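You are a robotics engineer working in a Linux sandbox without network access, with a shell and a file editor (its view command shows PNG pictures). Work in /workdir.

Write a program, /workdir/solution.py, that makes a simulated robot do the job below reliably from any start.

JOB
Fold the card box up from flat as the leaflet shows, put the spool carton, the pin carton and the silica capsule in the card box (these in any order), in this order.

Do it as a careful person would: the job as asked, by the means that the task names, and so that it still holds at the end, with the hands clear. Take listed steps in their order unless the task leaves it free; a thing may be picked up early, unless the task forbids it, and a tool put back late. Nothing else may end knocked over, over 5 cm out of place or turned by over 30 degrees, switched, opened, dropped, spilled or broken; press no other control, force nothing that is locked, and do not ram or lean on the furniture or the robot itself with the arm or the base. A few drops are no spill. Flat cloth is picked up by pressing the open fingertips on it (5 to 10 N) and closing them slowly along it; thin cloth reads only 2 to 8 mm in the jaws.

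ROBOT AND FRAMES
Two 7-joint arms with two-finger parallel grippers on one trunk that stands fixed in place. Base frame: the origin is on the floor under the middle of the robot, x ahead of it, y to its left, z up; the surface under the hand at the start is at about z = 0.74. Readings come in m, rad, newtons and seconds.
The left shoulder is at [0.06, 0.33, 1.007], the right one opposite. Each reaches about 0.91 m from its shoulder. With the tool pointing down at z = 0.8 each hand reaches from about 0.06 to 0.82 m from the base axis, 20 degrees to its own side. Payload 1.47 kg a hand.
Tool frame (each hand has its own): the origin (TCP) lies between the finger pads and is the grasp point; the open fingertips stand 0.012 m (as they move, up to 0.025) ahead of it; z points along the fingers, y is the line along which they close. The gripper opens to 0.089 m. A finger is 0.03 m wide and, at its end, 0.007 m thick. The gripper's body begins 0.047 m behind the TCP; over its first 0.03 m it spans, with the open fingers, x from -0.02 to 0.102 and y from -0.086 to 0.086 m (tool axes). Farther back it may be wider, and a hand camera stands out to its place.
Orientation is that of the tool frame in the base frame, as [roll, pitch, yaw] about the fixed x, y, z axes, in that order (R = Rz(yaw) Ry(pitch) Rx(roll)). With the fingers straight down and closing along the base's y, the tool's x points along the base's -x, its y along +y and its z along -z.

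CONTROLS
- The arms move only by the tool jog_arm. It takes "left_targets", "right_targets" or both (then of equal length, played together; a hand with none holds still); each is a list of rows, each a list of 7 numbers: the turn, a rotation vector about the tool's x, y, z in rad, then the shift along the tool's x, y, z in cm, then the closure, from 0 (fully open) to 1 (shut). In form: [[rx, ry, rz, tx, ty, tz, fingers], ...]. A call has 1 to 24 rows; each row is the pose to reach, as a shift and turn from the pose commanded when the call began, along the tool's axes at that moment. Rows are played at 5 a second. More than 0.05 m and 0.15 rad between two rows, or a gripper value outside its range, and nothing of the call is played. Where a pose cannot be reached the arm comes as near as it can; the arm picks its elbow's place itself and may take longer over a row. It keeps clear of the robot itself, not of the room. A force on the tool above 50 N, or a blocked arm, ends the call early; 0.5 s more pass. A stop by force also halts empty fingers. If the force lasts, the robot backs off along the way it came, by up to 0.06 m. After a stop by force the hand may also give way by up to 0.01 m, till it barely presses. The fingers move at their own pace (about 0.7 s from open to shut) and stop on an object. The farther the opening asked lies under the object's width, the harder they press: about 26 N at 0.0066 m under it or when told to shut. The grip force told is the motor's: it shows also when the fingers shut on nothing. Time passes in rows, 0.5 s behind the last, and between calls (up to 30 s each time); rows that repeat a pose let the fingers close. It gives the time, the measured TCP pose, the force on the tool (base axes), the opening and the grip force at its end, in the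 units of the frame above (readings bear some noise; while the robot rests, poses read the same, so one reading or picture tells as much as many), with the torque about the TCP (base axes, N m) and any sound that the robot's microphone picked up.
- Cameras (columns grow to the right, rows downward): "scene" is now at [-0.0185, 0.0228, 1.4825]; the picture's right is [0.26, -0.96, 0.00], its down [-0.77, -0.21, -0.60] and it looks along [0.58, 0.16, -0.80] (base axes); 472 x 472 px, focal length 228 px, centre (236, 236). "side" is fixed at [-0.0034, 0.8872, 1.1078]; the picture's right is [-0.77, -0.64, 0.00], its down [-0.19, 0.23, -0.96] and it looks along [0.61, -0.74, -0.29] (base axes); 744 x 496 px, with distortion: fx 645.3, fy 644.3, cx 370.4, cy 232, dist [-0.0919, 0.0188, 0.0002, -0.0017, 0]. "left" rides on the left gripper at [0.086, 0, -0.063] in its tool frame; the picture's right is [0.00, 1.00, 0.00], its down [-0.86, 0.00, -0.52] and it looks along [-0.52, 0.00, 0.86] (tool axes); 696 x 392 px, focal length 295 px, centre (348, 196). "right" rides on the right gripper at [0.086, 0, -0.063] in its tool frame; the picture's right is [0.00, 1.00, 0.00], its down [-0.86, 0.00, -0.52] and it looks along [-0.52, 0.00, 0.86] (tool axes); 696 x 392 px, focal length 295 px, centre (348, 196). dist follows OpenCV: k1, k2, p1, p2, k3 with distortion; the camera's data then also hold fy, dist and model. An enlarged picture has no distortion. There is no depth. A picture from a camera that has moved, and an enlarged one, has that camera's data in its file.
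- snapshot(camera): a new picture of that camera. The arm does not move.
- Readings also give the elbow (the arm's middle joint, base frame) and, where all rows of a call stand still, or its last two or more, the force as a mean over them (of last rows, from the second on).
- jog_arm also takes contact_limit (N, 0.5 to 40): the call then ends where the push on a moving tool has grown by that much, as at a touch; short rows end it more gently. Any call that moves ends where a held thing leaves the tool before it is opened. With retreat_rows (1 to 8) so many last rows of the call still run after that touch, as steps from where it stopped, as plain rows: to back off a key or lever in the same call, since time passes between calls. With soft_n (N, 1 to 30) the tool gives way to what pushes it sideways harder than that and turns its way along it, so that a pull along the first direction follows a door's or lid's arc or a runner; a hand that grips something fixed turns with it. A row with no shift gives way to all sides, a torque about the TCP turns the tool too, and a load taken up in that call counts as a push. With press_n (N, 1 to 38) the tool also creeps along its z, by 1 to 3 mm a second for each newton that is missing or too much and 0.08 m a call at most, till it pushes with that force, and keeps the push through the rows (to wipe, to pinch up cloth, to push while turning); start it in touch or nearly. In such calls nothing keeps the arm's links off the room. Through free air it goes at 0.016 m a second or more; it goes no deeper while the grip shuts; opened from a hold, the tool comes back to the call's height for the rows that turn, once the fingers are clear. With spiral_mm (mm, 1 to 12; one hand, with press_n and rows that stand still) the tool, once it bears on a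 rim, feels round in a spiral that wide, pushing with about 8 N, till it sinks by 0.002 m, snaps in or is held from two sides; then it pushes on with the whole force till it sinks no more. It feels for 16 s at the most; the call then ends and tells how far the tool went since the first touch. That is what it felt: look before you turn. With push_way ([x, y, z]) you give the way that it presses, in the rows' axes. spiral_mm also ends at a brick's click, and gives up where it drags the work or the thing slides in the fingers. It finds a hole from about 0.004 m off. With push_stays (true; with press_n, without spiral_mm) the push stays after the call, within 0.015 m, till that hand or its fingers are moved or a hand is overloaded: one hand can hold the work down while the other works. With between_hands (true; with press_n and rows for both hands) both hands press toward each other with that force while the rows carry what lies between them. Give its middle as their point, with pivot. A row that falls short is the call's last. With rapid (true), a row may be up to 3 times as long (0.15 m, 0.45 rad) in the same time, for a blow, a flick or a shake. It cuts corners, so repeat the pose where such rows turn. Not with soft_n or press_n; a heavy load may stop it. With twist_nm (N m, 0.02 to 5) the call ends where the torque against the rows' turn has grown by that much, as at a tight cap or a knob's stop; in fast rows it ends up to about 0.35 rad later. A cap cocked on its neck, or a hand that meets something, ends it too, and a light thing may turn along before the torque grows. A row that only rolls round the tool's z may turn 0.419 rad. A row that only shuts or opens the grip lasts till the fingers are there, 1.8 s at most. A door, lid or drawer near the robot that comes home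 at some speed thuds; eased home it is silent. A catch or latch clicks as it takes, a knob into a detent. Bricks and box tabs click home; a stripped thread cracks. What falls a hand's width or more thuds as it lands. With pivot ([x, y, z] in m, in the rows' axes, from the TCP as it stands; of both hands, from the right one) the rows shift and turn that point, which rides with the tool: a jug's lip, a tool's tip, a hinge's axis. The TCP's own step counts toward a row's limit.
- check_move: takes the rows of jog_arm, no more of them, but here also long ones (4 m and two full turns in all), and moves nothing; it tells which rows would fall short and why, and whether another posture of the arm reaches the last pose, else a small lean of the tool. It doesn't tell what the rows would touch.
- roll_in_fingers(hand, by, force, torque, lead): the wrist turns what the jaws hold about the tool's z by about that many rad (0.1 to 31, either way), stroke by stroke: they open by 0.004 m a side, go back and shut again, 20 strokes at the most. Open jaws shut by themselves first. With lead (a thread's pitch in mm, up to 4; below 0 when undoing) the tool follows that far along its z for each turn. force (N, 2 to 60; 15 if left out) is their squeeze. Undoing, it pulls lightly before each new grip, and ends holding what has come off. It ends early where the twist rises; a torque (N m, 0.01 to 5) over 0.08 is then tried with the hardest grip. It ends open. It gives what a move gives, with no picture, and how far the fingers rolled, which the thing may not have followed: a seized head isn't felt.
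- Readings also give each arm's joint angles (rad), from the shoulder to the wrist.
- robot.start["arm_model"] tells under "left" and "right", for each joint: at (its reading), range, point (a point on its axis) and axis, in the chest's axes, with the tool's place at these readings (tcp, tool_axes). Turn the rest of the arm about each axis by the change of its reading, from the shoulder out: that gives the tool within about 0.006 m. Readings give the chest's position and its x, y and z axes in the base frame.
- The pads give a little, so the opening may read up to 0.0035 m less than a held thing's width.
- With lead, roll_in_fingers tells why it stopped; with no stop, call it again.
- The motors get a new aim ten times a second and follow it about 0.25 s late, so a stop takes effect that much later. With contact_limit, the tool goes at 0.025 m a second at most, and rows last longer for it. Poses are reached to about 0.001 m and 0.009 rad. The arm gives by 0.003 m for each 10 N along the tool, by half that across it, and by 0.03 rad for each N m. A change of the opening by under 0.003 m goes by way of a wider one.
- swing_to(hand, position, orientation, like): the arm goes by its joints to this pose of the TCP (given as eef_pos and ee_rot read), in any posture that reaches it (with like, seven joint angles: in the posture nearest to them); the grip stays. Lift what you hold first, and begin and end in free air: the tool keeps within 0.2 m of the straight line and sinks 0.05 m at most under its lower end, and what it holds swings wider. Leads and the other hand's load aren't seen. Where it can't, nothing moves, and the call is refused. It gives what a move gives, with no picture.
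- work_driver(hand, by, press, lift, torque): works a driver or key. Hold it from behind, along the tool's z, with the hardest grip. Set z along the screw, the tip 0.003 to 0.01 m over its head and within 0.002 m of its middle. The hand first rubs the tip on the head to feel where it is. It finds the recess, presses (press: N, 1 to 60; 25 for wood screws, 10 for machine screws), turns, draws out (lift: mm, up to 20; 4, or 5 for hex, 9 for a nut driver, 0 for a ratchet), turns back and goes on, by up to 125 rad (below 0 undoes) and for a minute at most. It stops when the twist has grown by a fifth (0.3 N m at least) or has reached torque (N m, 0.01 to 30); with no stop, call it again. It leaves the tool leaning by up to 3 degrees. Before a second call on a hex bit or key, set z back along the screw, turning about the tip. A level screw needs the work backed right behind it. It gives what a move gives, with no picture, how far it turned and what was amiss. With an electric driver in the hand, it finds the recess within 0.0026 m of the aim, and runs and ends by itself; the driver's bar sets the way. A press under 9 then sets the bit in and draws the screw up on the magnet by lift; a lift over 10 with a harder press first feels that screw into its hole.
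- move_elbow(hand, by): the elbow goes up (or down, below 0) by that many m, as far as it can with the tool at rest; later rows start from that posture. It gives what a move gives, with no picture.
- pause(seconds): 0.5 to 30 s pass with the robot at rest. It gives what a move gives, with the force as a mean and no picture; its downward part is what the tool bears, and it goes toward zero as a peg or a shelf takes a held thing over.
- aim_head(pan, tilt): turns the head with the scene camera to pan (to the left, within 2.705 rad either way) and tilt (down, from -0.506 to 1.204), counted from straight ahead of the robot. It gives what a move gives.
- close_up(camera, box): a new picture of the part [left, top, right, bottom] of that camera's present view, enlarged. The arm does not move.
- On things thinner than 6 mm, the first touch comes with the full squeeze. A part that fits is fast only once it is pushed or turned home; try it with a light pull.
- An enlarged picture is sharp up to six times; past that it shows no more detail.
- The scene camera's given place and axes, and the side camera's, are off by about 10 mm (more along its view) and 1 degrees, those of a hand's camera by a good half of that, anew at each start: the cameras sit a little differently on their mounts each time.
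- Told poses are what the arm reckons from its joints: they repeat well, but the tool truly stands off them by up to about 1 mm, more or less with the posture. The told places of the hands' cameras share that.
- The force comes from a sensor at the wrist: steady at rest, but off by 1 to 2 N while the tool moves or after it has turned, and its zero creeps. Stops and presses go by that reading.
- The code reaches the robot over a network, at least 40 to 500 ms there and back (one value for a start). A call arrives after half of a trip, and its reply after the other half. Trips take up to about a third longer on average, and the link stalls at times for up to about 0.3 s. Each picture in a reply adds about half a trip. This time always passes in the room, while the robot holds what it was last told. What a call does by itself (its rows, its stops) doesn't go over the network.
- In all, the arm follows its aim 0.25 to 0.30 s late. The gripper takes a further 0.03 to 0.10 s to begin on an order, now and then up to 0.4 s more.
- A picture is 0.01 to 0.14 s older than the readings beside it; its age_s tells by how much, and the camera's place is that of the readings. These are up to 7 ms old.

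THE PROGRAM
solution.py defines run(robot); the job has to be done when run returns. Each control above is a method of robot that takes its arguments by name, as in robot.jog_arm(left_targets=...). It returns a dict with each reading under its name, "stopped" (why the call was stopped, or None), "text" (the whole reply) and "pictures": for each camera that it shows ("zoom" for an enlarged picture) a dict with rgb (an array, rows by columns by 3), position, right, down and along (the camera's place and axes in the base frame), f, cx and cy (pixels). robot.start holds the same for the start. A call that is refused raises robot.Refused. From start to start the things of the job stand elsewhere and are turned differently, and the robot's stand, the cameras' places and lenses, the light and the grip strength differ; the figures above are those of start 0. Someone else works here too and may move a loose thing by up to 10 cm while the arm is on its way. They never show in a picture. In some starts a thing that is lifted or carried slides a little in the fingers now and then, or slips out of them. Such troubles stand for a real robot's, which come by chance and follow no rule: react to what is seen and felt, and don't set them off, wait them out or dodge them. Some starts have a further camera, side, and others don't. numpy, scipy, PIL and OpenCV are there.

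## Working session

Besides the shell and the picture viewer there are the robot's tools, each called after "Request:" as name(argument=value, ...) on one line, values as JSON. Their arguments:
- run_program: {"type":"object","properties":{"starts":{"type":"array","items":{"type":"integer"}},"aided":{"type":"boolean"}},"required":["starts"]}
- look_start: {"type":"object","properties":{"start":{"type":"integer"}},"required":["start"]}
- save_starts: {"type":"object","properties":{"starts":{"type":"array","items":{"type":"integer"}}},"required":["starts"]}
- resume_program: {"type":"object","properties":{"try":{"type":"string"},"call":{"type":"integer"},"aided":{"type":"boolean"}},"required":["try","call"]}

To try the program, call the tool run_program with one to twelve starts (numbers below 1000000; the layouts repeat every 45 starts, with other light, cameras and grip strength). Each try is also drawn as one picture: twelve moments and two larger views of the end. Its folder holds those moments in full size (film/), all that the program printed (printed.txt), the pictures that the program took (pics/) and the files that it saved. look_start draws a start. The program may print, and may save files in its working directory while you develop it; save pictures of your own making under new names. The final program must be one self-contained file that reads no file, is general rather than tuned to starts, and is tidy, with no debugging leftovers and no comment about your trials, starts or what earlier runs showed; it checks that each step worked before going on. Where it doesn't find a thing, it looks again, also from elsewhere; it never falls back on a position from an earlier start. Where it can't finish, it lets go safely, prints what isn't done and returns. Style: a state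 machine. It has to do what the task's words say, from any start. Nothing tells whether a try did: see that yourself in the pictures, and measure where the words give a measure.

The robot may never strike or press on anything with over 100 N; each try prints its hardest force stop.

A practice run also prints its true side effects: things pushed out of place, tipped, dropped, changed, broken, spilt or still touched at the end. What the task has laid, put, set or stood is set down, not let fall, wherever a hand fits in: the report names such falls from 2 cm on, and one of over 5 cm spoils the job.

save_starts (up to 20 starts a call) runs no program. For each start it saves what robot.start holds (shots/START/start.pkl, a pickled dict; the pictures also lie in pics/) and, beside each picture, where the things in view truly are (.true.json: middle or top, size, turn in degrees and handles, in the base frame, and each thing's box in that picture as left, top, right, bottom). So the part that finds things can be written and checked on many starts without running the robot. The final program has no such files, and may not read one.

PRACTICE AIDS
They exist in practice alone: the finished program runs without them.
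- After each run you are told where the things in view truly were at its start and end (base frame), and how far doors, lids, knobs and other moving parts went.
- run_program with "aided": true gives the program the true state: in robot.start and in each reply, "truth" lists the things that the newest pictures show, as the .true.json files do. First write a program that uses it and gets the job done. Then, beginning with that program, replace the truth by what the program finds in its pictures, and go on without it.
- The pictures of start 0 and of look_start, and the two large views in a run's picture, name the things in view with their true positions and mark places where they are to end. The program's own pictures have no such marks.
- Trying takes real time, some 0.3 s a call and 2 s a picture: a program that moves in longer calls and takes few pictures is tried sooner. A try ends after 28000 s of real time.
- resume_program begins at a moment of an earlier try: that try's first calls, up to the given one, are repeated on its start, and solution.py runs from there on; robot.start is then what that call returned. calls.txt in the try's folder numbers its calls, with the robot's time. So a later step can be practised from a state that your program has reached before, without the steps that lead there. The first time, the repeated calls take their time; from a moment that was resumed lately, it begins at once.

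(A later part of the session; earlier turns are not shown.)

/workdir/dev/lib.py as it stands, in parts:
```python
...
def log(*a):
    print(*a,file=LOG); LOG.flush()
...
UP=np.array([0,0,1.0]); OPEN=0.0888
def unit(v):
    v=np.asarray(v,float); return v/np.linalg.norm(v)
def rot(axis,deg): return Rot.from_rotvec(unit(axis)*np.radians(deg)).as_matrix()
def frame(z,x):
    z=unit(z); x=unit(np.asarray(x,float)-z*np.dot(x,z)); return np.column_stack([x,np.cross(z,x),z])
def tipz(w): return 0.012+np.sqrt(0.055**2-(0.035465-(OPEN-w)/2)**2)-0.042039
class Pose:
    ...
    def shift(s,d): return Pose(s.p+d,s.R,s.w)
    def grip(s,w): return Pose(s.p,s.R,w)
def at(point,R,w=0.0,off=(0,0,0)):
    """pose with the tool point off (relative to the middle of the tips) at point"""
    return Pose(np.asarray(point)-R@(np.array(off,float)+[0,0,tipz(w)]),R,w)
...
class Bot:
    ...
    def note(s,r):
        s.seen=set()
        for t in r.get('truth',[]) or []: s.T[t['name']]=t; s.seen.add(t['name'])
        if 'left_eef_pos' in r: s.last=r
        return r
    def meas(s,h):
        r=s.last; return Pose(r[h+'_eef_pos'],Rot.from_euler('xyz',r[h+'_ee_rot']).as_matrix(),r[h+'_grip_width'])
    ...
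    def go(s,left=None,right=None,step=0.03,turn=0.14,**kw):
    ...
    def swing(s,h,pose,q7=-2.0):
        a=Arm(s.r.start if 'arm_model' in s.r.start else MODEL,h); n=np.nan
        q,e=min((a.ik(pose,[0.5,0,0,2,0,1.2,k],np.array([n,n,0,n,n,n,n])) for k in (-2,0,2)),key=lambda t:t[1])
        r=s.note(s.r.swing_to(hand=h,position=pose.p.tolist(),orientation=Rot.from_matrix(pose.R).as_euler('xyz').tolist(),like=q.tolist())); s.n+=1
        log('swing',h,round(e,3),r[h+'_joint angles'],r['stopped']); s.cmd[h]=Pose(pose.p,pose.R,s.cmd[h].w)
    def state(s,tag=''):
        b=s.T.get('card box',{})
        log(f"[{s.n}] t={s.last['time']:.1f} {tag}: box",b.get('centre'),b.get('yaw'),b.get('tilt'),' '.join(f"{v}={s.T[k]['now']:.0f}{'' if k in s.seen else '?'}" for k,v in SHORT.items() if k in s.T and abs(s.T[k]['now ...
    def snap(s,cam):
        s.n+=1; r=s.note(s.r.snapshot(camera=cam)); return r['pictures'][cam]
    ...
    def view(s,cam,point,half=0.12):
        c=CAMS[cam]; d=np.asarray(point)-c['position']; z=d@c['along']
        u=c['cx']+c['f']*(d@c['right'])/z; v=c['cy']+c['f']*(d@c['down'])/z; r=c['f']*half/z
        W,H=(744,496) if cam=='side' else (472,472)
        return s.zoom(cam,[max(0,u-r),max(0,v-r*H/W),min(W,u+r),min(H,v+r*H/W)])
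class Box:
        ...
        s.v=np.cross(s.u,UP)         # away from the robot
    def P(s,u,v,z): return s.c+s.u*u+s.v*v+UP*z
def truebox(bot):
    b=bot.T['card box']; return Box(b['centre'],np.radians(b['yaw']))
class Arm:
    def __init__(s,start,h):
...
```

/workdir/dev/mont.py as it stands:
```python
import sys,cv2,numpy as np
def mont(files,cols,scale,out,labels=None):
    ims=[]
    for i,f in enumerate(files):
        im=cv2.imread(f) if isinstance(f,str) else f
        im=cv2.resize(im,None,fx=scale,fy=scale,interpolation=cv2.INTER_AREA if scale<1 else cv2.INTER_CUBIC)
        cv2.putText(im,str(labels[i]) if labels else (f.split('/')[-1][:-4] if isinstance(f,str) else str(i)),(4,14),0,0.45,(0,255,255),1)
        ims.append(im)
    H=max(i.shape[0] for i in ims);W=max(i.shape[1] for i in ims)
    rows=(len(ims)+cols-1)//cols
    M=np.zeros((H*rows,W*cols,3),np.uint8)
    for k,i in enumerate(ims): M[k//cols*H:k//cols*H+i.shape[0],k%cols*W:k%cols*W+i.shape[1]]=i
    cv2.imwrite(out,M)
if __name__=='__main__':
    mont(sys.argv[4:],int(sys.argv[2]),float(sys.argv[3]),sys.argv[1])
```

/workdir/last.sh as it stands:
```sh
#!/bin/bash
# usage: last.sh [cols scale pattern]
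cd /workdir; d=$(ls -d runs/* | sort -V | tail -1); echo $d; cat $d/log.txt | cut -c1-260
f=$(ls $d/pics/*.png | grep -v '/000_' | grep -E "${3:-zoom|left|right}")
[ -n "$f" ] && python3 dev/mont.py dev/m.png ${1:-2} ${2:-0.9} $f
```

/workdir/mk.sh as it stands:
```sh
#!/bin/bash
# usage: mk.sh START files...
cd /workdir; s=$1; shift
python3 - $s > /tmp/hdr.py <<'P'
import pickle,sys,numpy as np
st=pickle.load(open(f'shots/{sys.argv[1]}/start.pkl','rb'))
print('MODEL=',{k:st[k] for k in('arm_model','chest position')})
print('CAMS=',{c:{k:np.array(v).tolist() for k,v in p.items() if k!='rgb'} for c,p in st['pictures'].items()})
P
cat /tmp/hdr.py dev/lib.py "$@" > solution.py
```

View /workdir/dev/m.png

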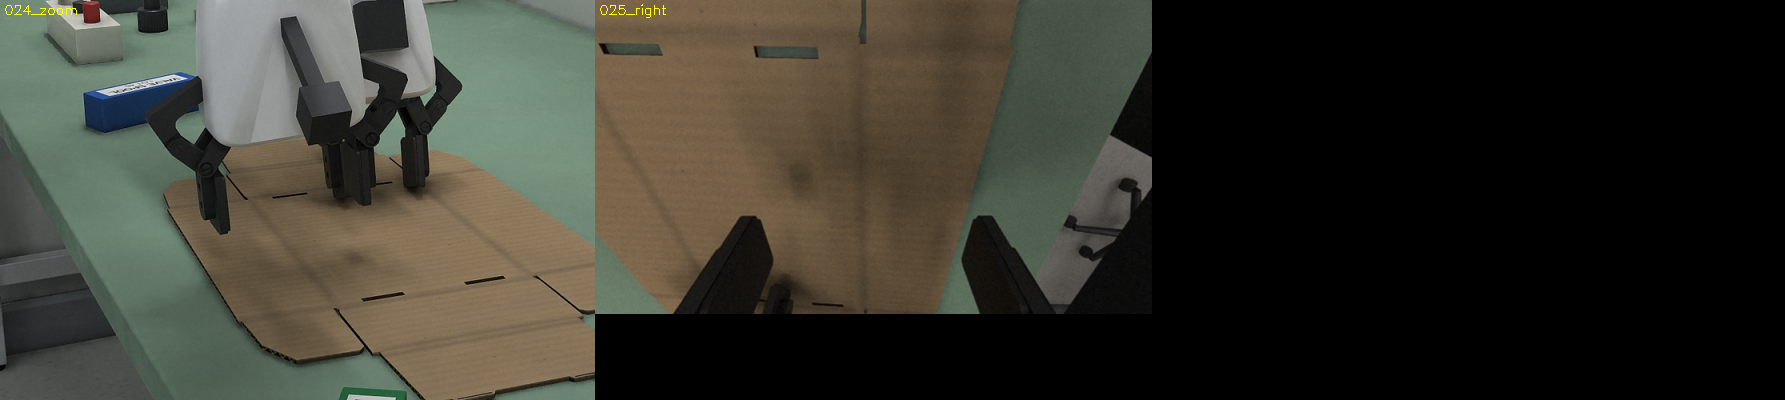

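```bash
cd /workdir; python3 - <<'E'
s=open('dev/lib.py').read()
s=s.replace("""    b=bot.T['card box']; return Box(b['centre'],np.radians(b['yaw']))
""","""    b=bot.T['card box']; yaw=np.radians(b['yaw']); A=[];y=[]
    e=np.array([np.cos(yaw),np.sin(yaw)]); n=np.array([-e[1],e[0]]); c=np.array(b['centre'][:2])
    A+=[[1,0,0],[0,1,0],[0,0,0.057]]; y+=[0,0,0]
    for k,(a,d) in {'left outer wall':(-.1083,0),'right outer wall':(.1083,0),'front wall':(0,-.0666),'back wall':(0,.0666)}.items():
        if 'card box '+k in bot.seen:
            r=a*e+d*n; y+=list(bot.T['card box '+k]['pivot'][:2]-c-r); A+=[[1,0,-r[1]],[0,1,r[0]]]
    x=np.linalg.lstsq(np.array(A),np.array(y),rcond=None)[0]
    return Box(c+x[:2],yaw+x[2])
def tip(m,off=(0,0,0)): return m.p+m.R@(np.array(off)+[0,0,tipz(m.w)])
""")
s=s.replace("    def P(s,u,v,z):","    def L(s,p): d=np.asarray(p)-s.c; return np.array([d@s.u,d@s.v,d[2]])\n    def P(s,u,v,z):")
open('dev/lib.py','w').write(s)
E
cat > dev/e1.py <<'E'
def run(robot):
    bot=Bot(robot); B=truebox(bot); bot.state('start')
    for force,angs in ((4,(3,7,12,16)),(7,(3,7,12,16)),(10,(3,7,12,16)),(7,(1,2,3,4,6,8,10,12,14,16)),(14,(5,16))):
        B=truebox(bot)
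        R=frame(-UP+0.06*B.v,-B.u); sg=-np.sign(R[:,1]@B.v); off=(0,sg*OPEN/2,0)
        F=lambda v,z: at(B.P(-0.0,v,z),R,OPEN,off)
        bot.go(right=[F(-0.14,0.03),F(-0.133,0.005)]+[F(-0.133,0.001)]*2); log('--',force,angs,B.L(tip(bot.meas('right'),off)),bot.force('right'))
        arc=lambda a: F(-0.129+0.063*(1-np.cos(np.radians(a))),0.001+0.063*np.sin(np.radians(a)))
        bot.go(right=[arc(0)]*5+[arc(a) for a in angs]+[arc(angs[-1])]*2,press_n=force,push_way=(R.T@B.v).tolist()); bot.state('lift'); log(B.L(tip(bot.meas('right'),off)))
        bot.go(right=bot.cmd['right'].shift(-B.v*0.015)); bot.state('released')
E
./mk.sh 22 dev/e1.py; cat runs/011_start22/calls.txt | tail -4
```

```text
14 35.5 s jog_arm
15 37.7 s jog_arm
16 37.7 s close_up
17 37.9 s snapshot
```

Request:
resume_program(try="011_start22", call=15, aided=true)

```text
start 22: the program ran to its end; ended at 64 s after 15 calls; force stops 0; side effects: sample box is still touched; picture: runs/012_start22/film.png
truly, at the start (base frame, m): card box middle [0.469, 0.007, 0.741], turned -94.0 degrees; spool carton middle [0.396, 0.38, 0.756], turned 110.0 degrees; card box inside top [0.473, 0.007, 0.743], turned -94.0 degrees; pin carton middle [0.333, -0.285, 0.756], turned -33.0 degrees; silica capsule middle [0.664, -0.213, 0.757], turned 74.0 degrees; card box left front ear middle [0.38, 0.148, 0.741], turned to 0.0 degrees (shut 90.0, open 0.0); card box right inner wall middle [0.456, -0.201, 0.741], turned to 0.0 degrees (shut 90.0, open 0.0); card box right wall top middle [0.458, -0.167, 0.741], turned to 0.0 degrees (shut 90.0, open 0.0); card box right outer wall middle [0.46, -0.132, 0.741], turned to 0.0 degrees (shut 90.0, open 0.0); card box front wall middle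 [0.371, 0.013, 0.741], turned to 0.0 degrees (shut 90.0, open 0.0); card box right front ear middle [0.364, -0.121, 0.741], turned to 0.0 degrees (shut 90.0, open 0.0); card box left outer wall middle [0.477, 0.147, 0.741], turned to 0.0 degrees (shut 90.0, open 0.0); card box left wall top middle [0.479, 0.182, 0.741], turned to 0.0 degrees (shut 90.0, open 0.0); card box left inner wall middle [0.482, 0.216, 0.741], turned to 0.0 degrees (shut 90.0, open 0.0); card box right back ear middle [0.557, -0.133, 0.741], turned to 0.0 degrees (shut 90.0, open 0.0); card box left back ear middle [0.574, 0.136, 0.741], turned to 0.0 degrees (shut 90.0, open 0.0)
truly, at the end (base frame, m): card box middle [0.478, 0.006, 0.741], turned -92.0 degrees; spool carton middle [0.396, 0.38, 0.756], turned 110.0 degrees; card box inside top [0.482, 0.005, 0.743], turned -92.0 degrees; pin carton middle [0.333, -0.285, 0.756], turned -33.0 degrees; silica capsule middle [0.664, -0.213, 0.757], turned 74.0 degrees; card box front wall middle [0.38, 0.009, 0.742], turned to -0.0 degrees (shut 90.0, open 0.0); card box left outer wall middle [0.483, 0.146, 0.742], turned to 0.3 degrees (shut 90.0, open 0.0); card box left back ear middle [0.58, 0.137, 0.742], turned to 0.0 degrees (shut 90.0, open 0.0); card box left wall top middle [0.485, 0.18, 0.742], turned to -0.0 degrees (shut 90.0, open 0.0); card box back wall middle [0.576, 0.002, 0.742], turned to 0.1 degrees (shut 90.0, open 0.0); card box left inner wall middle [0.486, 0.215, 0.742], turned to -0.0 degrees (shut 90.0, open 0.0); card box left front ear middle [0.386, 0.144, 0.742], turned to 0.1 degrees (shut 90.0, open 0.0); card box right front ear middle [0.377, -0.126, 0.742], turned to 0.2 degrees (shut 90.0, open 0.0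); card box right outer wall middle [0.473, -0.134, 0.742], turned to 0.1 degrees (shut 90.0, open 0.0); card box right wall top middle [0.472, -0.169, 0.742], turned to -0.0 degrees (shut 90.0, open 0.0); card box right back ear middle [0.57, -0.133, 0.742], turned to -0.0 degrees (shut 90.0, open 0.0)
truly, parts that move: card box left front ear turns from 90 (shut) to 0 (open) degrees: 0 at the start, 0 to 0.1 on the way, 0.1 at the end; card box right inner wall turns from 90 (shut) to 0 (open) degrees: 0 at the start, 0 to 0 on the way, -0 at the end; card box right wall top turns from 90 (shut) to 0 (open) degrees: 0 at the start, 0 to 0 on the way, -0 at the end; card box right outer wall turns from 90 (shut) to 0 (open) degrees: 0 at the start, 0 to 0.1 on the way, 0.1 at the end; card box front wall turns from 90 (shut) to 0 (open) degrees: 0 at the start, 0 to 1.2 on the way, -0 at the end; card box right front ear turns from 90 (shut) to 0 (open) degrees: 0 at the start, 0 to 0.2 on the way, 0.2 at the end; card box left outer wall turns from 90 (shut) to 0 (open) degrees: 0 at the start, 0 to 0.3 on the way, 0.3 at the end; card box left wall top turns from 90 (shut) to 0 (open) degrees: 0 at the start, 0 to 0 on the way, -0 at the end
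```

```bash
cd /workdir; ./last.sh 3 0.8
```

```text
runs/012_start22
[0] t=37.7 start: box [0.471, 0.007, 0.741] -94.0 0 F=1 FL [-6.2  3.1 28.7] FR [-0.1  0.2 -0.1]
-- 4 (3, 7, 12, 16) [ 0.0001 -0.1333  0.001 ] [0.2 0.2 0. ]
[2] t=42.1 lift: box [0.472, 0.006, 0.741] -93.0 0  FL [-5.2  1.9 29.5] FR [-0.3  0.6 -0.2]
[-0.     -0.1216  0.0175]
[3] t=42.9 released: box [0.472, 0.006, 0.741] -93.0 0  FL [-4.8  1.7 28.9] FR [-0.3  0.2  0. ]
-- 7 (3, 7, 12, 16) [ 0.0001 -0.1334  0.0013] [-0.1  0.  -0.1]
[5] t=47.2 lift: box [0.472, 0.006, 0.741] -93.0 0  FL [-4.9  1.7 29.5] FR [-0.5 -0.3  0.4]
[ 0.0004 -0.104   0.0186]
[6] t=48.2 released: box [0.472, 0.006, 0.741] -93.0 0  FL [-4.7  1.6 29.2] FR [-0.1  0.4 -0.1]
-- 10 (3, 7, 12, 16) [-0.0003 -0.1329  0.0017] [-0.1  0.   0.1]
[8] t=52.4 lift: box [0.478, 0.006, 0.741] -92.0 0  FL [-3.   1.9 29.1] FR [-0.8  0.2 -0.7]
[-0.0007 -0.1154  0.0184]
[9] t=53.2 released: box [0.478, 0.006, 0.741] -92.0 0  FL [-2.9  1.8 28.8] FR [-0.5  0.2 -0.2]
-- 7 (1, 2, 3, 4, 6, 8, 10, 12, 14, 16) [ 0.0004 -0.1335  0.0008] [-0.8  0.1  0. ]
[11] t=58.6 lift: box [0.478, 0.006, 0.741] -92.0 0  FL [-3.2  1.6 29.1] FR [-0.4  0.  -0.4]
[ 0.0003 -0.0896  0.0177]
[12] t=59.4 released: box [0.478, 0.006, 0.741] -92.0 0  FL [-3.2  1.6 29.1] FR [-0.6 -0.2 -0.1]
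-- 14 (5, 16) [ 0.0002 -0.1333  0.0014] [-0.1 -0.1 -0.2]
[14] t=63.4 lift: box [0.478, 0.006, 0.741] -92.0 0  FL [-3.1  1.6 29.1] FR [-0.5  0.2  0. ]
[-0.0001 -0.09    0.0193]
[15] t=64.2 released: box [0.478, 0.006, 0.741] -92.0 0  FL [-3.1  1.4 28.7] FR [0.1 0.1 0.3]ls: cannot access 'runs/012_start22/pics/*.png': No such file or directory
```

```bash
cd /workdir; cat > dev/e1.py <<'E'
def run(robot):
    bot=Bot(robot); B=truebox(bot); bot.state('start')
    RL=frame(-UP-0.3*B.u,B.u)
    RR=lambda t: frame(-UP*np.cos(np.radians(t))+B.v*np.sin(np.radians(t)),-B.v)
    bot.swing('left',at(B.P(0.1,0,0.15),RL,0)); bot.swing('right',at(B.P(-0.1,-0.2,0.15),RR(40),0))
    bot.go(left=at(B.P(0.085,0.03,0.015),RL,0.04,(0.015,0,0)),right=bot.cmd['right'].grip(0)); bot.state('above')
    bot.go(left=bot.cmd['left'].shift(-UP*0.02),step=0.002,contact_limit=5); bot.state('touch L')
    c=bot.cmd['left']; way=(RL.T@-UP).tolist()
    bot.go(left=[c]*3+[c.shift(-B.v*0.035)]*2,step=0.01,press_n=5,push_way=way); bot.state('drag'); log(B.L(tip(bot.meas('left'))),B.L(tip(c)))
    bot.go(left=[bot.cmd['left']]*4,press_n=15,push_way=way,push_stays=True); bot.state('press L')
    B=truebox(bot); off=(-0.015,0,0)
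    def F(a,r=0.045,t=40,back=0.002):
        a=np.radians(a); return at(B.P(-0.03,-0.0666-r*np.cos(a)-back*np.sin(a),0.0016+r*np.sin(a)-back*np.cos(a)),RR(t),0,off)
    bot.go(right=[F(0,0.08,back=-0.03),F(0,0.08,back=0.015),F(0,0.052,back=0.015)]); bot.state('under')
    bot.view('side',B.P(0,-0.05,0.05),0.2)
    def arc(a,b,**k): return [F(x,**k) for x in np.linspace(a,b,2+int(abs(b-a)/12))]
    bot.go(right=arc(-10,10,r=0.052)+[F(10,r=0.052)]*3); bot.state('10')
    lo=10
    for a in (25,45,70,90,110,130):
        bot.go(right=arc(lo,a,r=0.052)+[F(a,r=0.052)]*3); bot.state(f'at {a}')
        if a==130: bot.view('side',B.P(0,-0.05,0.05),0.2)
        lo=max(a-90,-10)
        bot.go(right=arc(a,lo,r=0.052)+[F(lo,r=0.052)]*3); bot.state('   released')
        if a in(90,130): bot.note(robot.pause(seconds=20)); bot.snap('scene'); bot.state('   20 s later')
    bot.go(right=arc(lo,a,r=0.052)+[F(a,r=0.052)]*3); bot.state(f'again {a}')
    bot.note(robot.pause(seconds=20)); bot.snap('scene'); bot.state('   held 20 s')
    bot.go(right=arc(a,lo,r=0.052)+[F(lo,r=0.052)]*3); bot.state('   released')
    bot.note(robot.pause(seconds=20)); bot.snap('scene'); bot.state('   20 s later')
E
./mk.sh 1 dev/e1.py
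```

```text
(no output)
```

Request:
run_program(starts=[1], aided=true)

```text
start 1: the program ran to its end; ended at 148 s after 32 calls; force stops 0; side effects: sample box is still touched; picture: runs/013_start1/film.png
truly, at the start (base frame, m): card box middle [0.535, -0.034, 0.741], turned 91.0 degrees; spool carton middle [0.646, 0.347, 0.756], turned 166.0 degrees; card box inside top [0.531, -0.034, 0.743], turned 91.0 degrees; pin carton middle [0.739, -0.345, 0.756], turned -10.0 degrees; silica capsule middle [0.655, -0.298, 0.757], turned -48.0 degrees; card box left inner wall middle [0.539, -0.243, 0.741], turned to 0.0 degrees (shut 90.0, open 0.0); card box left wall top middle [0.538, -0.209, 0.741], turned to 0.0 degrees (shut 90.0, open 0.0); card box left outer wall middle [0.538, -0.174, 0.741], turned to 0.0 degrees (shut 90.0, open 0.0); card box left front ear middle [0.634, -0.167, 0.741], turned to 0.0 degrees (shut 90.0, open 0.0); card box right back ear middle [0.435, 0.099, 0.741], turned to 0.0 degrees (shut 90.0, open 0.0); card box right inner wall middle [0.531, 0.175, 0.741], turned to 0.0 degrees (shut 90.0, open 0.0); card box right wall top middle [0.531, 0.141, 0.741], turned to 0.0 degrees (shut 90.0, open 0.0); card box left back ear middle [0.441, -0.17, 0.741], turned to 0.0 degrees (shut 90.0, open 0.0); card box right outer wall middle [0.532, 0.106, 0.741], turned to 0.0 degrees (shut 90.0, open 0.0); card box back wall middle [0.437, -0.036, 0.741], turned to -0.0 degrees (shut 90.0, open 0.0); card box right front ear middle [0.629, 0.103, 0.741], turned to 0.0 degrees (shut 90.0, open 0.0)
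truly, at the end (base frame, m): card box middle [0.536, -0.036, 0.741], turned 97.0 degrees; spool carton middle [0.646, 0.347, 0.756], turned 166.0 degrees; card box inside top [0.532, -0.036, 0.743], turned 97.0 degrees; pin carton middle [0.739, -0.345, 0.756], turned -10.0 degrees; silica capsule middle [0.655, -0.298, 0.757], turned -48.0 degrees; card box back wall middle [0.441, -0.048, 0.754], turned to 23.4 degrees (shut 90.0, open 0.0); card box right outer wall middle [0.518, 0.103, 0.742], turned to 0.7 degrees (shut 90.0, open 0.0); card box right wall top middle [0.513, 0.138, 0.742], turned to -0.0 degrees (shut 90.0, open 0.0); card box right front ear middle [0.615, 0.11, 0.742], turned to 1.2 degrees (shut 90.0, open 0.0); card box right back ear middle [0.425, 0.086, 0.754], turned to 1.1 degrees (shut 90.0, open 0.0); card box front wall middle [0.634, -0.023, 0.742], turned to 0.1 degrees (shut 90.0, open 0.0); card box left back ear middle [0.46, -0.182, 0.754], turned to -0.0 degrees (shut 90.0, open 0.0); card box right inner wall middle [0.509, 0.172, 0.743], turned to -0.0 degrees (shut 90.0, open 0.0); card box left outer wall middle [0.554, -0.175, 0.742], turned to -0.0 degrees (shut 90.0, open 0.0); card box left wall top middle [0.559, -0.209, 0.742], turned to -0.0 degrees (shut 90.0, open 0.0); card box left front ear middle [0.65, -0.157, 0.742], turned to -0.0 degrees (shut 90.0, open 0.0)
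truly, parts that move: card box left inner wall turns from 90 (shut) to 0 (open) degrees: 0 at the start, 0 to 0 on the way, -0 at the end; card box left wall top turns from 90 (shut) to 0 (open) degrees: 0 at the start, 0 to 0 on the way, -0 at the end; card box left outer wall turns from 90 (shut) to 0 (open) degrees: 0 at the start, 0 to 0 on the way, -0 at the end; card box left front ear turns from 90 (shut) to 0 (open) degrees: 0 at the start, 0 to 0 on the way, -0 at the end; card box right back ear turns from 90 (shut) to 0 (open) degrees: 0 at the start, 0 to 3.7 on the way, 1.1 at the end; card box right inner wall turns from 90 (shut) to 0 (open) degrees: 0 at the start, 0 to 0 on the way, -0 at the end; card box right wall top turns from 90 (shut) to 0 (open) degrees: 0 at the start, 0 to 0 on the way, -0 at the end; card box left back ear turns from 90 (shut) to 0 (open) degrees: 0 at the start, 0 to 0 on the way, -0 at the end
```

```bash
cd /workdir; ./last.sh 3 0.8
```

```text
runs/013_start1
[0] t=0.0 start: box [0.535, -0.034, 0.741] 91.0 0  FL [0. 0. 0.] FR [0. 0. 0.]
swing left 0.0 [0.456, 0.202, -0.049, 1.997, 0.367, 0.852, 1.77] None
swing right 0.0 [0.817, -0.737, 0.01, 3.007, -0.988, 0.581, -1.56] None
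[3] t=10.5 above: box [0.535, -0.034, 0.741] 91.0 0  FL [ 0.6 -0.1  0.6] FR [ 0.3 -0.6  0.5]
   ! ['stopped in row 8 (left hand): touch']
[4] t=12.8 touch L: box [0.535, -0.034, 0.741] 91.0 0  FL [ 0.4 -0.4  0.3] FR [ 0.4 -0.5  0.5]
[5] t=15.2 drag: box [0.525, -0.034, 0.741] 93.0 0  FL [1.9 0.5 4.5] FR [ 0.1 -0.7  0.3]
[ 0.0709 -0.0033  0.0074] [0.0704 0.03   0.0076]
[6] t=16.8 press L: box [0.525, -0.034, 0.741] 93.0 0  FL [-2.1  3.8 15.8] FR [ 0.3 -0.7  0.4]
[7] t=19.2 under: box [0.525, -0.034, 0.741] 93.0 0  FL [-1.7  2.  14.9] FR [ 0.4 -0.6  0.5]
[9] t=21.5 10: box [0.525, -0.034, 0.744] 93.0 1 B=10 rf=2 rb=1 RO=2 FL [-1.5  1.5 14.9] FR [-1.3 -1.6 -3. ]
[10] t=23.5 at 25: box [0.527, -0.035, 0.75] 94.0 5 B=14 rf=5 rb=4 RO=5 FL [-0.7  1.7 15.1] FR [-2.8 -2.4 -3.1]
[11] t=25.7    released: box [0.527, -0.035, 0.741] 94.0 0 B=1 rf=1 rb=1 RO=1 FL [-0.7  1.4 14.5] FR [ 0.  -0.3  0.6]
[12] t=28.3 at 45: box [0.532, -0.036, 0.749] 95.0 4 B=28 rf=4 rb=2 RO=4 FL [ 1.7  0.2 14. ] FR [-4.6 -4.3 -2.2]
[13] t=30.9    released: box [0.532, -0.035, 0.741] 95.0 0 B=11 rf=1 rb=1 RO=1 FL [ 0.6  1.7 15.5] FR [ 0.3 -0.3  0.6]
[14] t=33.9 at 70: box [0.537, -0.036, 0.741] 97.0 0 B=51 rf=1 rb=1 RO=1 FL [ 2.6  0.6 15.7] FR [-4.  -2.6 -1. ]
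[15] t=36.9    released: box [0.537, -0.036, 0.741] 97.0 0 B=24 rf=1 rb=1 RO=1 FL [ 2.6  0.6 15.9] FR [ 0.1 -0.2  0.6]
[16] t=40.2 at 90: box [0.537, -0.036, 0.741] 97.0 0 B=24 rf=1 rb=1 RO=1 FL [ 2.6  0.8 16. ] FR [ 0.2 -0.9  0.8]
[17] t=43.4    released: box [0.537, -0.036, 0.741] 97.0 0 B=24 rf=1 rb=1 RO=1 FL [ 2.3  0.8 15.8] FR [ 0.1 -0.7  0.6]
[18] t=64.2    20 s later: box [0.537, -0.036, 0.741] 97.0 0 B=24 rf=1 rb=1 RO=1 FL [ 1.9  0.8 16.3] FR [-0.1 -0.2  0.7]
[19] t=68.1 at 110: box [0.537, -0.036, 0.741] 97.0 0 B=24 rf=1 rb=1 RO=1 FL [ 1.9 -0.3 14.7] FR [ 0.2 -0.8  0.6]
[20] t=71.3    released: box [0.537, -0.036, 0.741] 97.0 0 B=24 rf=1 rb=1 RO=1 FL [ 2.  -0.1 14.6] FR [ 0.1 -0.6  0.5]
[21] t=74.9 at 130: box [0.537, -0.036, 0.741] 97.0 0 B=24 rf=1 rb=1 RO=1 FL [ 1.9  0.  14.6] FR [-0.1 -0.6  0.2]
[23] t=78.5    released: box [0.537, -0.036, 0.741] 97.0 0 B=24 rf=1 rb=1 RO=1 FL [ 1.9  0.  14.6] FR [ 0.4 -0.5  0.2]
[24] t=99.2    20 s later: box [0.536, -0.036, 0.741] 97.0 0 B=24 rf=1 rb=1 RO=1 FL [ 1.4  0.2 14.9] FR [ 0.  -0.6  0.5]
[25] t=102.8 again 130: box [0.536, -0.036, 0.741] 97.0 0 B=23 rf=1 rb=1 RO=1 FL [ 1.5  0.3 14.8] FR [ 0.  -0.9 -0.2]
[26] t=123.5    held 20 s: box [0.536, -0.036, 0.741] 97.0 0 B=23 rf=1 rb=1 RO=1 FL [ 1.5  0.4 15. ] FR [ 0.4 -0.6  0. ]
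[27] t=127.0    released: box [0.536, -0.036, 0.741] 97.0 0 B=23 rf=1 rb=1 RO=1 FL [ 1.5  0.4 15.1] FR [ 0.1 -0.8  0.1]
[28] t=147.8    20 s later: box [0.536, -0.036, 0.741] 97.0 0 B=23 rf=1 rb=1 RO=1 FL [ 1.7  0.4 15.1] FR [ 0.2 -0.4  0.3]
```

View /workdir/dev/m.png

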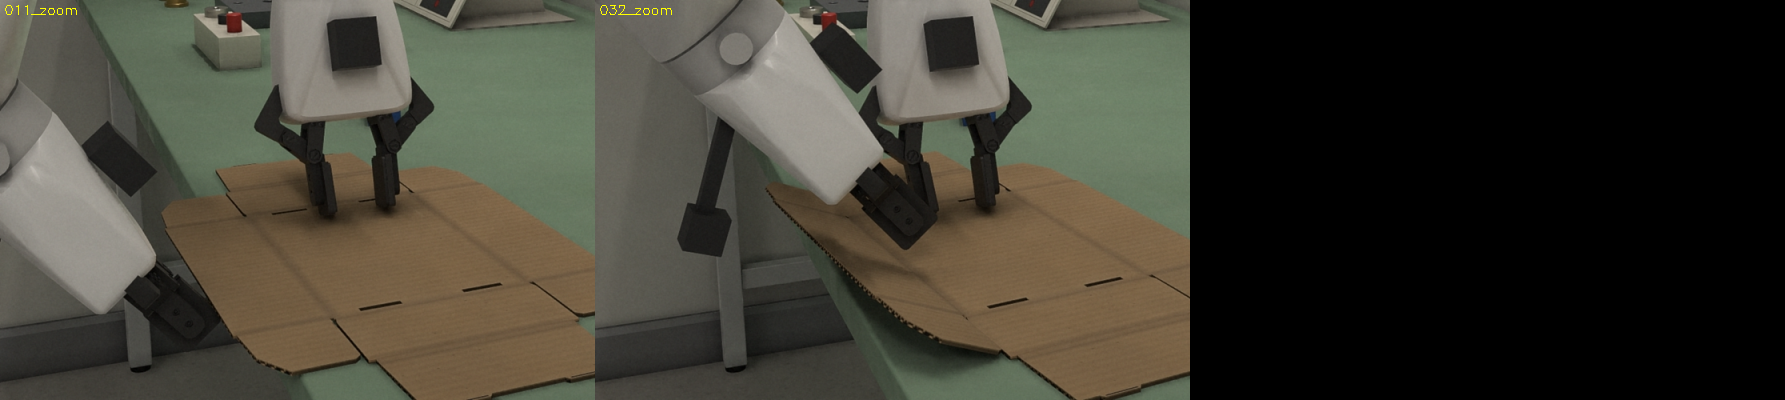

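```bash
cd /workdir
cat > dev/e1.py <<'E'
def run(robot):
    bot=Bot(robot); B=truebox(bot); bot.state('start')
    R0=frame(-UP,-B.v); way=[0,0,1]
    bot.swing('left',at(B.P(0.14,0,0.15),R0,0)); bot.swing('right',at(B.P(-0.14,0,0.15),R0,0))
    for w,f,d in ((0.06,3,0.04),(0.06,8,-0.04),(0,3,-0.04)):
        B=truebox(bot)
        bot.go(left=at(B.P(0.14,0,0.012),R0,w),right=at(B.P(-0.14,0,0.012),R0,w))
        l,r=at(B.P(0.14,0,0.0035),R0,w),at(B.P(-0.14,0,0.0035),R0,w)
        bot.go(left=[l]*2,right=[r]*2)
        bot.go(left=[l]*3+[l.shift(B.v*d)]*2,right=[r]*3+[r.shift(B.v*d)]*2,step=0.01,press_n=f); bot.state(f'drag {w} {f}'); log(B.L(truebox(bot).c),B.L(tip(bot.meas('left'))))
        bot.go(left=bot.cmd['left'].shift(UP*0.02),right=bot.cmd['right'].shift(UP*0.02))
    B=truebox(bot)
    RL=frame(-UP-0.4*B.u,B.u)
    def RR(t): return frame(rot(B.u,-t)@unit(-UP+0.45*B.u),-B.v)
    off=(-0.015,0,0)
    def F(a,r=0.048,back=0.002):
        t=np.interp(a,[20,90],[35,0]); a=np.radians(a); return at(B.P(-0.015,-0.0666-r*np.cos(a)-back*np.sin(a),0.0016+r*np.sin(a)-back*np.cos(a)),RR(t),0,off)
    bot.go(left=bot.cmd['left'].shift(UP*0.1),right=[bot.cmd['right'].shift(UP*0.1),F(0,0.08,back=-0.08)])
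    bot.swing('left',at(B.P(0.1,0,0.15),RL,0))
    bot.go(left=at(B.P(0.02,0.025,0.01),RL,0.0,(0.015,0,0))); bot.state('above')
    bot.go(left=[at(B.P(0.02,0.025,0.003),RL,0.0,(0.015,0,0))]*2)
    bot.go(left=[bot.cmd['left']]*4,press_n=28,push_way=(RL.T@-UP).tolist(),push_stays=True); bot.state('press L')
    if B.c[0]>0.52: return
    bot.go(right=[F(0,0.08,back=-0.03),F(0,0.08,back=0.015),F(0,0.052,back=0.015)]); bot.state('under')
    def arc(a,b,**k): return [F(x,**k) for x in np.linspace(a,b,2+int(abs(b-a)/12))]
    lo=-10
    for a in (60,90,120,140,155,170):
        bot.go(right=arc(lo,a)+[F(a)]*3); bot.state(f'at {a}')
        if a in(90,155): bot.view('side',B.P(0,-0.05,0.08),0.25)
        lo=max(a-90,0)
        bot.go(right=arc(a,lo)+[F(lo)]*3); bot.state('   released')
    bot.note(robot.pause(seconds=20)); bot.snap('scene'); bot.state('   20 s later')
E
./mk.sh 1 dev/e1.py
```

```text
(no output)
```

Request:
run_program(starts=[1], aided=true)

```text
start 1: the program ran to its end; ended at 101 s after 36 calls; force stops 0; side effects: sample box is still touched; picture: runs/014_start1/film.png
truly, at the start (base frame, m): card box middle [0.535, -0.034, 0.741], turned 91.0 degrees; spool carton middle [0.646, 0.347, 0.756], turned 166.0 degrees; card box inside top [0.531, -0.034, 0.743], turned 91.0 degrees; pin carton middle [0.739, -0.345, 0.756], turned -10.0 degrees; silica capsule middle [0.655, -0.298, 0.757], turned -48.0 degrees; card box left inner wall middle [0.539, -0.243, 0.741], turned to 0.0 degrees (shut 90.0, open 0.0); card box left wall top middle [0.538, -0.209, 0.741], turned to 0.0 degrees (shut 90.0, open 0.0); card box left outer wall middle [0.538, -0.174, 0.741], turned to 0.0 degrees (shut 90.0, open 0.0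); card box left front ear middle [0.634, -0.167, 0.741], turned to 0.0 degrees (shut 90.0, open 0.0); card box right back ear middle [0.435, 0.099, 0.741], turned to 0.0 degrees (shut 90.0, open 0.0); card box right inner wall middle [0.531, 0.175, 0.741], turned to 0.0 degrees (shut 90.0, open 0.0); card box right wall top middle [0.531, 0.141, 0.741], turned to 0.0 degrees (shut 90.0, open 0.0); card box left back ear middle [0.441, -0.17, 0.741], turned to 0.0 degrees (shut 90.0, open 0.0); card box right outer wall middle [0.532, 0.106, 0.741], turned to 0.0 degrees (shut 90.0, open 0.0); card box back wall middle [0.437, -0.036, 0.741], turned to -0.0 degrees (shut 90.0, open 0.0); card box right front ear middle [0.629, 0.103, 0.741], turned to 0.0 degrees (shut 90.0, open 0.0)
truly, at the end (base frame, m): card box middle [0.519, -0.038, 0.741], turned 93.0 degrees; spool carton middle [0.646, 0.347, 0.756], turned 166.0 degrees; card box inside top [0.515, -0.038, 0.743], turned 93.0 degrees; pin carton middle [0.739, -0.345, 0.756], turned -10.0 degrees; silica capsule middle [0.655, -0.298, 0.757], turned -48.0 degrees; card box back wall middle [0.45, -0.041, 0.773], turned to 86.2 degrees (shut 90.0, open 0.0); card box front wall middle [0.617, -0.033, 0.742], turned to 0.4 degrees (shut 90.0, open 0.0); card box left back ear middle [0.44, -0.172, 0.771], turned to -34.2 degrees (shut 90.0, open 0.0); card box right outer wall middle [0.512, 0.102, 0.741], turned to 0.0 degrees (shut 90.0, open 0.0); card box right front ear middle [0.609, 0.101, 0.742], turned to 0.1 degrees (shut 90.0, open 0.0); card box right back ear middle [0.428, 0.087, 0.771], turned to -34.2 degrees (shut 90.0, open 0.0); card box left outer wall middle [0.525, -0.178, 0.742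], turned to 0.1 degrees (shut 90.0, open 0.0); card box right wall top middle [0.511, 0.137, 0.742], turned to 0.2 degrees (shut 90.0, open 0.0); card box left front ear middle [0.622, -0.168, 0.742], turned to 0.2 degrees (shut 90.0, open 0.0); card box left wall top middle [0.527, -0.213, 0.742], turned to 0.1 degrees (shut 90.0, open 0.0); card box right inner wall middle [0.509, 0.171, 0.742], turned to -0.0 degrees (shut 90.0, open 0.0)
truly, parts that move: card box left inner wall turns from 90 (shut) to 0 (open) degrees: 0 at the start, 0 to 0.1 on the way, 0.1 at the end; card box left wall top turns from 90 (shut) to 0 (open) degrees: 0 at the start, 0 to 0.1 on the way, 0.1 at the end; card box left outer wall turns from 90 (shut) to 0 (open) degrees: 0 at the start, 0 to 0.4 on the way, 0.1 at the end; card box left front ear turns from 90 (shut) to 0 (open) degrees: 0 at the start, 0 to 0.2 on the way, 0.2 at the end; card box right back ear turns from 90 (shut) to 0 (open) degrees: 0 at the start, -68.1 to 0 on the way, -34.2 at the end; card box right inner wall turns from 90 (shut) to 0 (open) degrees: 0 at the start, 0 to 0 on the way, -0 at the end; card box right wall top turns from 90 (shut) to 0 (open) degrees: 0 at the start, 0 to 0.4 on the way, 0.2 at the end; card box left back ear turns from 90 (shut) to 0 (open) degrees: 0 at the start, -68.1 to 0 on the way, -34.2 at the end
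```

```bash
cd /workdir; ./last.sh 3 0.8
```

```text
runs/014_start1
[0] t=0.0 start: box [0.535, -0.034, 0.741] 91.0 0  FL [0. 0. 0.] FR [0. 0. 0.]
swing left 0.0 [0.429, 0.229, 0.016, 1.911, -0.007, 1.009, -2.676] None
swing right 0.0 [0.323, 0.162, -0.005, 2.0, 0.0, 0.979, -2.843] None
[5] t=9.7 drag 0.06 3: box [0.562, -0.033, 0.741] 91.0 0  FL [-1.   0.3  2.6] FR [-1.3 -0.3  3. ]
[-0.0002  0.0267  0.    ] [0.1404 0.0395 0.0034]
[9] t=15.6 drag 0.06 8: box [0.537, -0.034, 0.741] 92.0 0  FL [3.2 0.  8.9] FR [ 4.  -0.2 10.4]
[-0.0001 -0.025   0.    ] [ 0.1386 -0.035   0.0032]
   ! ['stopped in row 1 (right hand): the held thing left the tool; the commanded pose is now the measured one']
[13] t=21.9 drag 0 3: box [0.512, -0.035, 0.741] 92.0 0  FL [2.1 0.6 4.7] FR [ 1.4 -1.   3.4]
[-0.0003 -0.0225  0.    ] [ 0.14   -0.0388  0.0029]
swing left 0.0 [0.494, 0.113, -0.087, 2.133, 0.504, 0.794, 1.681] None
[17] t=34.2 above: box [0.511, -0.035, 0.741] 92.0 0  FL [0.7 0.  0.4] FR [-0.1 -0.3  0.1]
[19] t=37.0 press L: box [0.513, -0.037, 0.741] 92.0 0  FL [-8.1  5.3 27.5] FR [-0.1  0.   0. ]
[20] t=38.8 under: box [0.513, -0.037, 0.741] 92.0 0  FL [-7.6  5.2 27.9] FR [0.  0.1 0.2]
[21] t=41.6 at 60: box [0.518, -0.038, 0.741] 93.0 0 B=53 FL [-2.2  2.2 26.3] FR [-5.7  0.9  1.1]
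[22] t=44.3    released: box [0.518, -0.038, 0.741] 93.0 0 B=25 FL [-2.7  2.7 27.9] FR [-0.3  0.1  0.3]
[23] t=47.6 at 90: box [0.518, -0.038, 0.741] 93.0 0 B=81 FL [-1.9  2.3 27.9] FR [-4.3  0.5  2.1]
[25] t=51.2    released: box [0.518, -0.038, 0.741] 93.0 0 B=41 FL [-2.1  2.3 27.7] FR [ 0.  -0.2  0.5]
[26] t=55.1 at 120: box [0.518, -0.038, 0.741] 93.0 0 B=109 FL [-1.7  2.4 27.7] FR [-4.1  0.4  2.9]
[27] t=58.4    released: box [0.518, -0.038, 0.741] 93.0 0 B=56 FL [-2.2  2.7 28. ] FR [-0.3  0.3 -0.1]
[28] t=62.1 at 140: box [0.518, -0.038, 0.741] 93.0 0 B=133 FL [-1.6  2.8 28. ] FR [-2.2  0.4  4.4]
[29] t=66.3    released: box [0.518, -0.038, 0.741] 93.0 0 B=69 FL [-2.   2.4 27.7] FR [-0.3  0.3  0.3]
[30] t=69.8 at 155: box [0.519, -0.038, 0.741] 93.0 0 B=144 lb=-20 rb=-20 FL [-1.7  2.3 27.2] FR [-7.4 -2.3 12.5]
[32] t=73.4    released: box [0.519, -0.038, 0.741] 93.0 0 B=79 lb=-7 rb=-7 FL [-1.7  2.5 27.8] FR [-0.1  0.1 -0.3]
[33] t=76.8 at 170: box [0.519, -0.038, 0.741] 93.0 0 B=159 lb=-68 rb=-68 FL [-1.1  2.1 27.3] FR [-5.9 -2.4 15.6]
[34] t=80.0    released: box [0.519, -0.038, 0.741] 93.0 0 B=86 lb=-34 rb=-34 FL [-1.5  2.5 27.9] FR [ 0.  -0.2  0. ]
[35] t=100.7    20 s later: box [0.519, -0.038, 0.741] 93.0 0 B=86 lb=-34 rb=-34 FL [-1.3  2.2 27.7] FR [0. 0. 0.]
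```

```bash
cd /workdir; sed -n 27,29p runs/014_start1/calls.txt; python3 - <<'E'
s=open('dev/lib.py').read()
s=s.replace("    def snap(s,cam):","    def wait(s,t):\n        s.n+=1; s.note(s.r.pause(seconds=t))\n    def snap(s,cam):")
open('dev/lib.py','w').write(s)
E
cat > dev/e1.py <<'E'
def run(robot):
    bot=Bot(robot); bot.state('start'); B=Box([0.513,-0.037],np.radians(92.3))
    def RR(t): return frame(rot(B.u,-t)@unit(-UP+0.45*B.u),-B.v)
    off=(-0.015,0,0)
    def F(a,r=0.048,back=0.002):
        t=np.interp(a,[20,90],[35,0]); a=np.radians(a); return at(B.P(-0.015,-0.0666-r*np.cos(a)-back*np.sin(a),0.0016+r*np.sin(a)-back*np.cos(a)),RR(t),0,off)
    def arc(a,b,**k): return [F(x,**k) for x in np.linspace(a,b,2+int(abs(b-a)/15))]
    bot.view('side',B.P(0,-0.05,0.08),0.25)
    bot.wait(30); bot.snap('scene'); bot.state('held')
    for i in range(4):
        bot.go(right=arc(140,60)+[F(60)]*2); bot.state('   released')
        bot.go(right=arc(60,140)+[F(140)]*3); bot.state('at 140')
    bot.wait(30); bot.wait(30); bot.wait(30); bot.snap('scene'); bot.state('held')
    bot.go(right=arc(140,50)+[F(50)]*2); bot.state('   released')
    B=truebox(bot)
    # ear: finger upright, thin way along the ear's normal
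    def E(a,z=0.018,r=0.04):
        t=np.radians(a); d=-B.u*np.cos(t)+B.v*np.sin(t); n=B.u*np.sin(t)+B.v*np.cos(t)
        return at(B.P(-0.1049,-0.0666-0.005,z)+d*r-n*0.016,frame(-UP+0.15*B.u,-B.v),0)
    bot.go(right=[bot.cmd['right'].shift(-B.v*0.03),E(0).shift(-B.v*0.04)])
    def earc(a,b,**k): return [E(x,**k) for x in np.linspace(a,b,2+int(abs(b-a)/15))]
    lo=-30
    for a in (90,130,160,180):
        bot.go(right=earc(lo,a)+[E(a)]*3); bot.state(f'ear {a}')
        if a in(160,): bot.view('side',B.P(0,-0.05,0.08),0.25)
        lo=a/2-30
        bot.go(right=earc(a,lo)+[E(lo)]*2); bot.state(f'  released')
    bot.view('side',B.P(0,-0.05,0.08),0.25)
E
./mk.sh 1 dev/e1.py
```

```text
27 58.4 s jog_arm
28 62.1 s jog_arm
29 66.3 s jog_arm
```

Request:
resume_program(try="014_start1", call=28, aided=true)

```text
start 1: the program ran to its end; ended at 239 s after 27 calls; force stops 0; side effects: sample box is still touched; picture: runs/015_start1/film.png
truly, at the start (base frame, m): card box middle [0.535, -0.034, 0.741], turned 91.0 degrees; spool carton middle [0.646, 0.347, 0.756], turned 166.0 degrees; card box inside top [0.531, -0.034, 0.743], turned 91.0 degrees; pin carton middle [0.739, -0.345, 0.756], turned -10.0 degrees; silica capsule middle [0.655, -0.298, 0.757], turned -48.0 degrees; card box left inner wall middle [0.539, -0.243, 0.741], turned to 0.0 degrees (shut 90.0, open 0.0); card box left wall top middle [0.538, -0.209, 0.741], turned to 0.0 degrees (shut 90.0, open 0.0); card box left outer wall middle [0.538, -0.174, 0.741], turned to 0.0 degrees (shut 90.0, open 0.0); card box left front ear middle [0.634, -0.167, 0.741], turned to 0.0 degrees (shut 90.0, open 0.0); card box right back ear middle [0.435, 0.099, 0.741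], turned to 0.0 degrees (shut 90.0, open 0.0); card box right inner wall middle [0.531, 0.175, 0.741], turned to 0.0 degrees (shut 90.0, open 0.0); card box right wall top middle [0.531, 0.141, 0.741], turned to 0.0 degrees (shut 90.0, open 0.0); card box left back ear middle [0.441, -0.17, 0.741], turned to 0.0 degrees (shut 90.0, open 0.0); card box right outer wall middle [0.532, 0.106, 0.741], turned to 0.0 degrees (shut 90.0, open 0.0); card box back wall middle [0.437, -0.036, 0.741], turned to -0.0 degrees (shut 90.0, open 0.0); card box right front ear middle [0.629, 0.103, 0.741], turned to 0.0 degrees (shut 90.0, open 0.0)
truly, at the end (base frame, m): card box middle [0.52, -0.038, 0.741], turned 93.0 degrees; spool carton middle [0.646, 0.347, 0.756], turned 166.0 degrees; card box inside top [0.516, -0.039, 0.743], turned 93.0 degrees; pin carton middle [0.739, -0.345, 0.756], turned -10.0 degrees; silica capsule middle [0.655, -0.298, 0.757], turned -48.0 degrees; card box left back ear middle [0.472, -0.142, 0.782], turned to 96.9 degrees (shut 90.0, open 0.0); card box left outer wall middle [0.526, -0.178, 0.742], turned to 0.1 degrees (shut 90.0, open 0.0); card box left wall top middle [0.528, -0.213, 0.742], turned to 0.0 degrees (shut 90.0, open 0.0); card box front wall middle [0.618, -0.034, 0.742], turned to 0.3 degrees (shut 90.0, open 0.0); card box left inner wall middle [0.53, -0.247, 0.742], turned to 0.1 degrees (shut 90.0, open 0.0); card box back wall middle [0.44, -0.042, 0.77], turned to 64.5 degrees (shut 90.0, open 0.0); card box right outer wall middle [0.513, 0.101, 0.741], turned to 0.0 degrees (shut 90.0, open 0.0); card box right front ear middle [0.61, 0.101, 0.742], turned to 0.1 degrees (shut 90.0, open 0.0); card box left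 front ear middle [0.623, -0.168, 0.742], turned to 0.2 degrees (shut 90.0, open 0.0); card box right back ear middle [0.433, 0.092, 0.768], turned to -1.3 degrees (shut 90.0, open 0.0); card box right wall top middle [0.511, 0.136, 0.742], turned to 0.2 degrees (shut 90.0, open 0.0)
truly, parts that move: card box left inner wall turns from 90 (shut) to 0 (open) degrees: 0 at the start, 0 to 0.1 on the way, 0.1 at the end; card box left wall top turns from 90 (shut) to 0 (open) degrees: 0 at the start, 0 to 0.1 on the way, 0 at the end; card box left outer wall turns from 90 (shut) to 0 (open) degrees: 0 at the start, 0 to 0.4 on the way, 0.1 at the end; card box left front ear turns from 90 (shut) to 0 (open) degrees: 0 at the start, 0 to 0.2 on the way, 0.2 at the end; card box right back ear turns from 90 (shut) to 0 (open) degrees: 0 at the start, -1.7 to 0 on the way, -1.3 at the end; card box right inner wall turns from 90 (shut) to 0 (open) degrees: 0 at the start, 0 to 0 on the way, -0 at the end; card box right wall top turns from 90 (shut) to 0 (open) degrees: 0 at the start, 0 to 0.4 on the way, 0.2 at the end; card box left back ear turns from 90 (shut) to 0 (open) degrees: 0 at the start, -1.7 to 172 on the way, 96.9 at the end
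```

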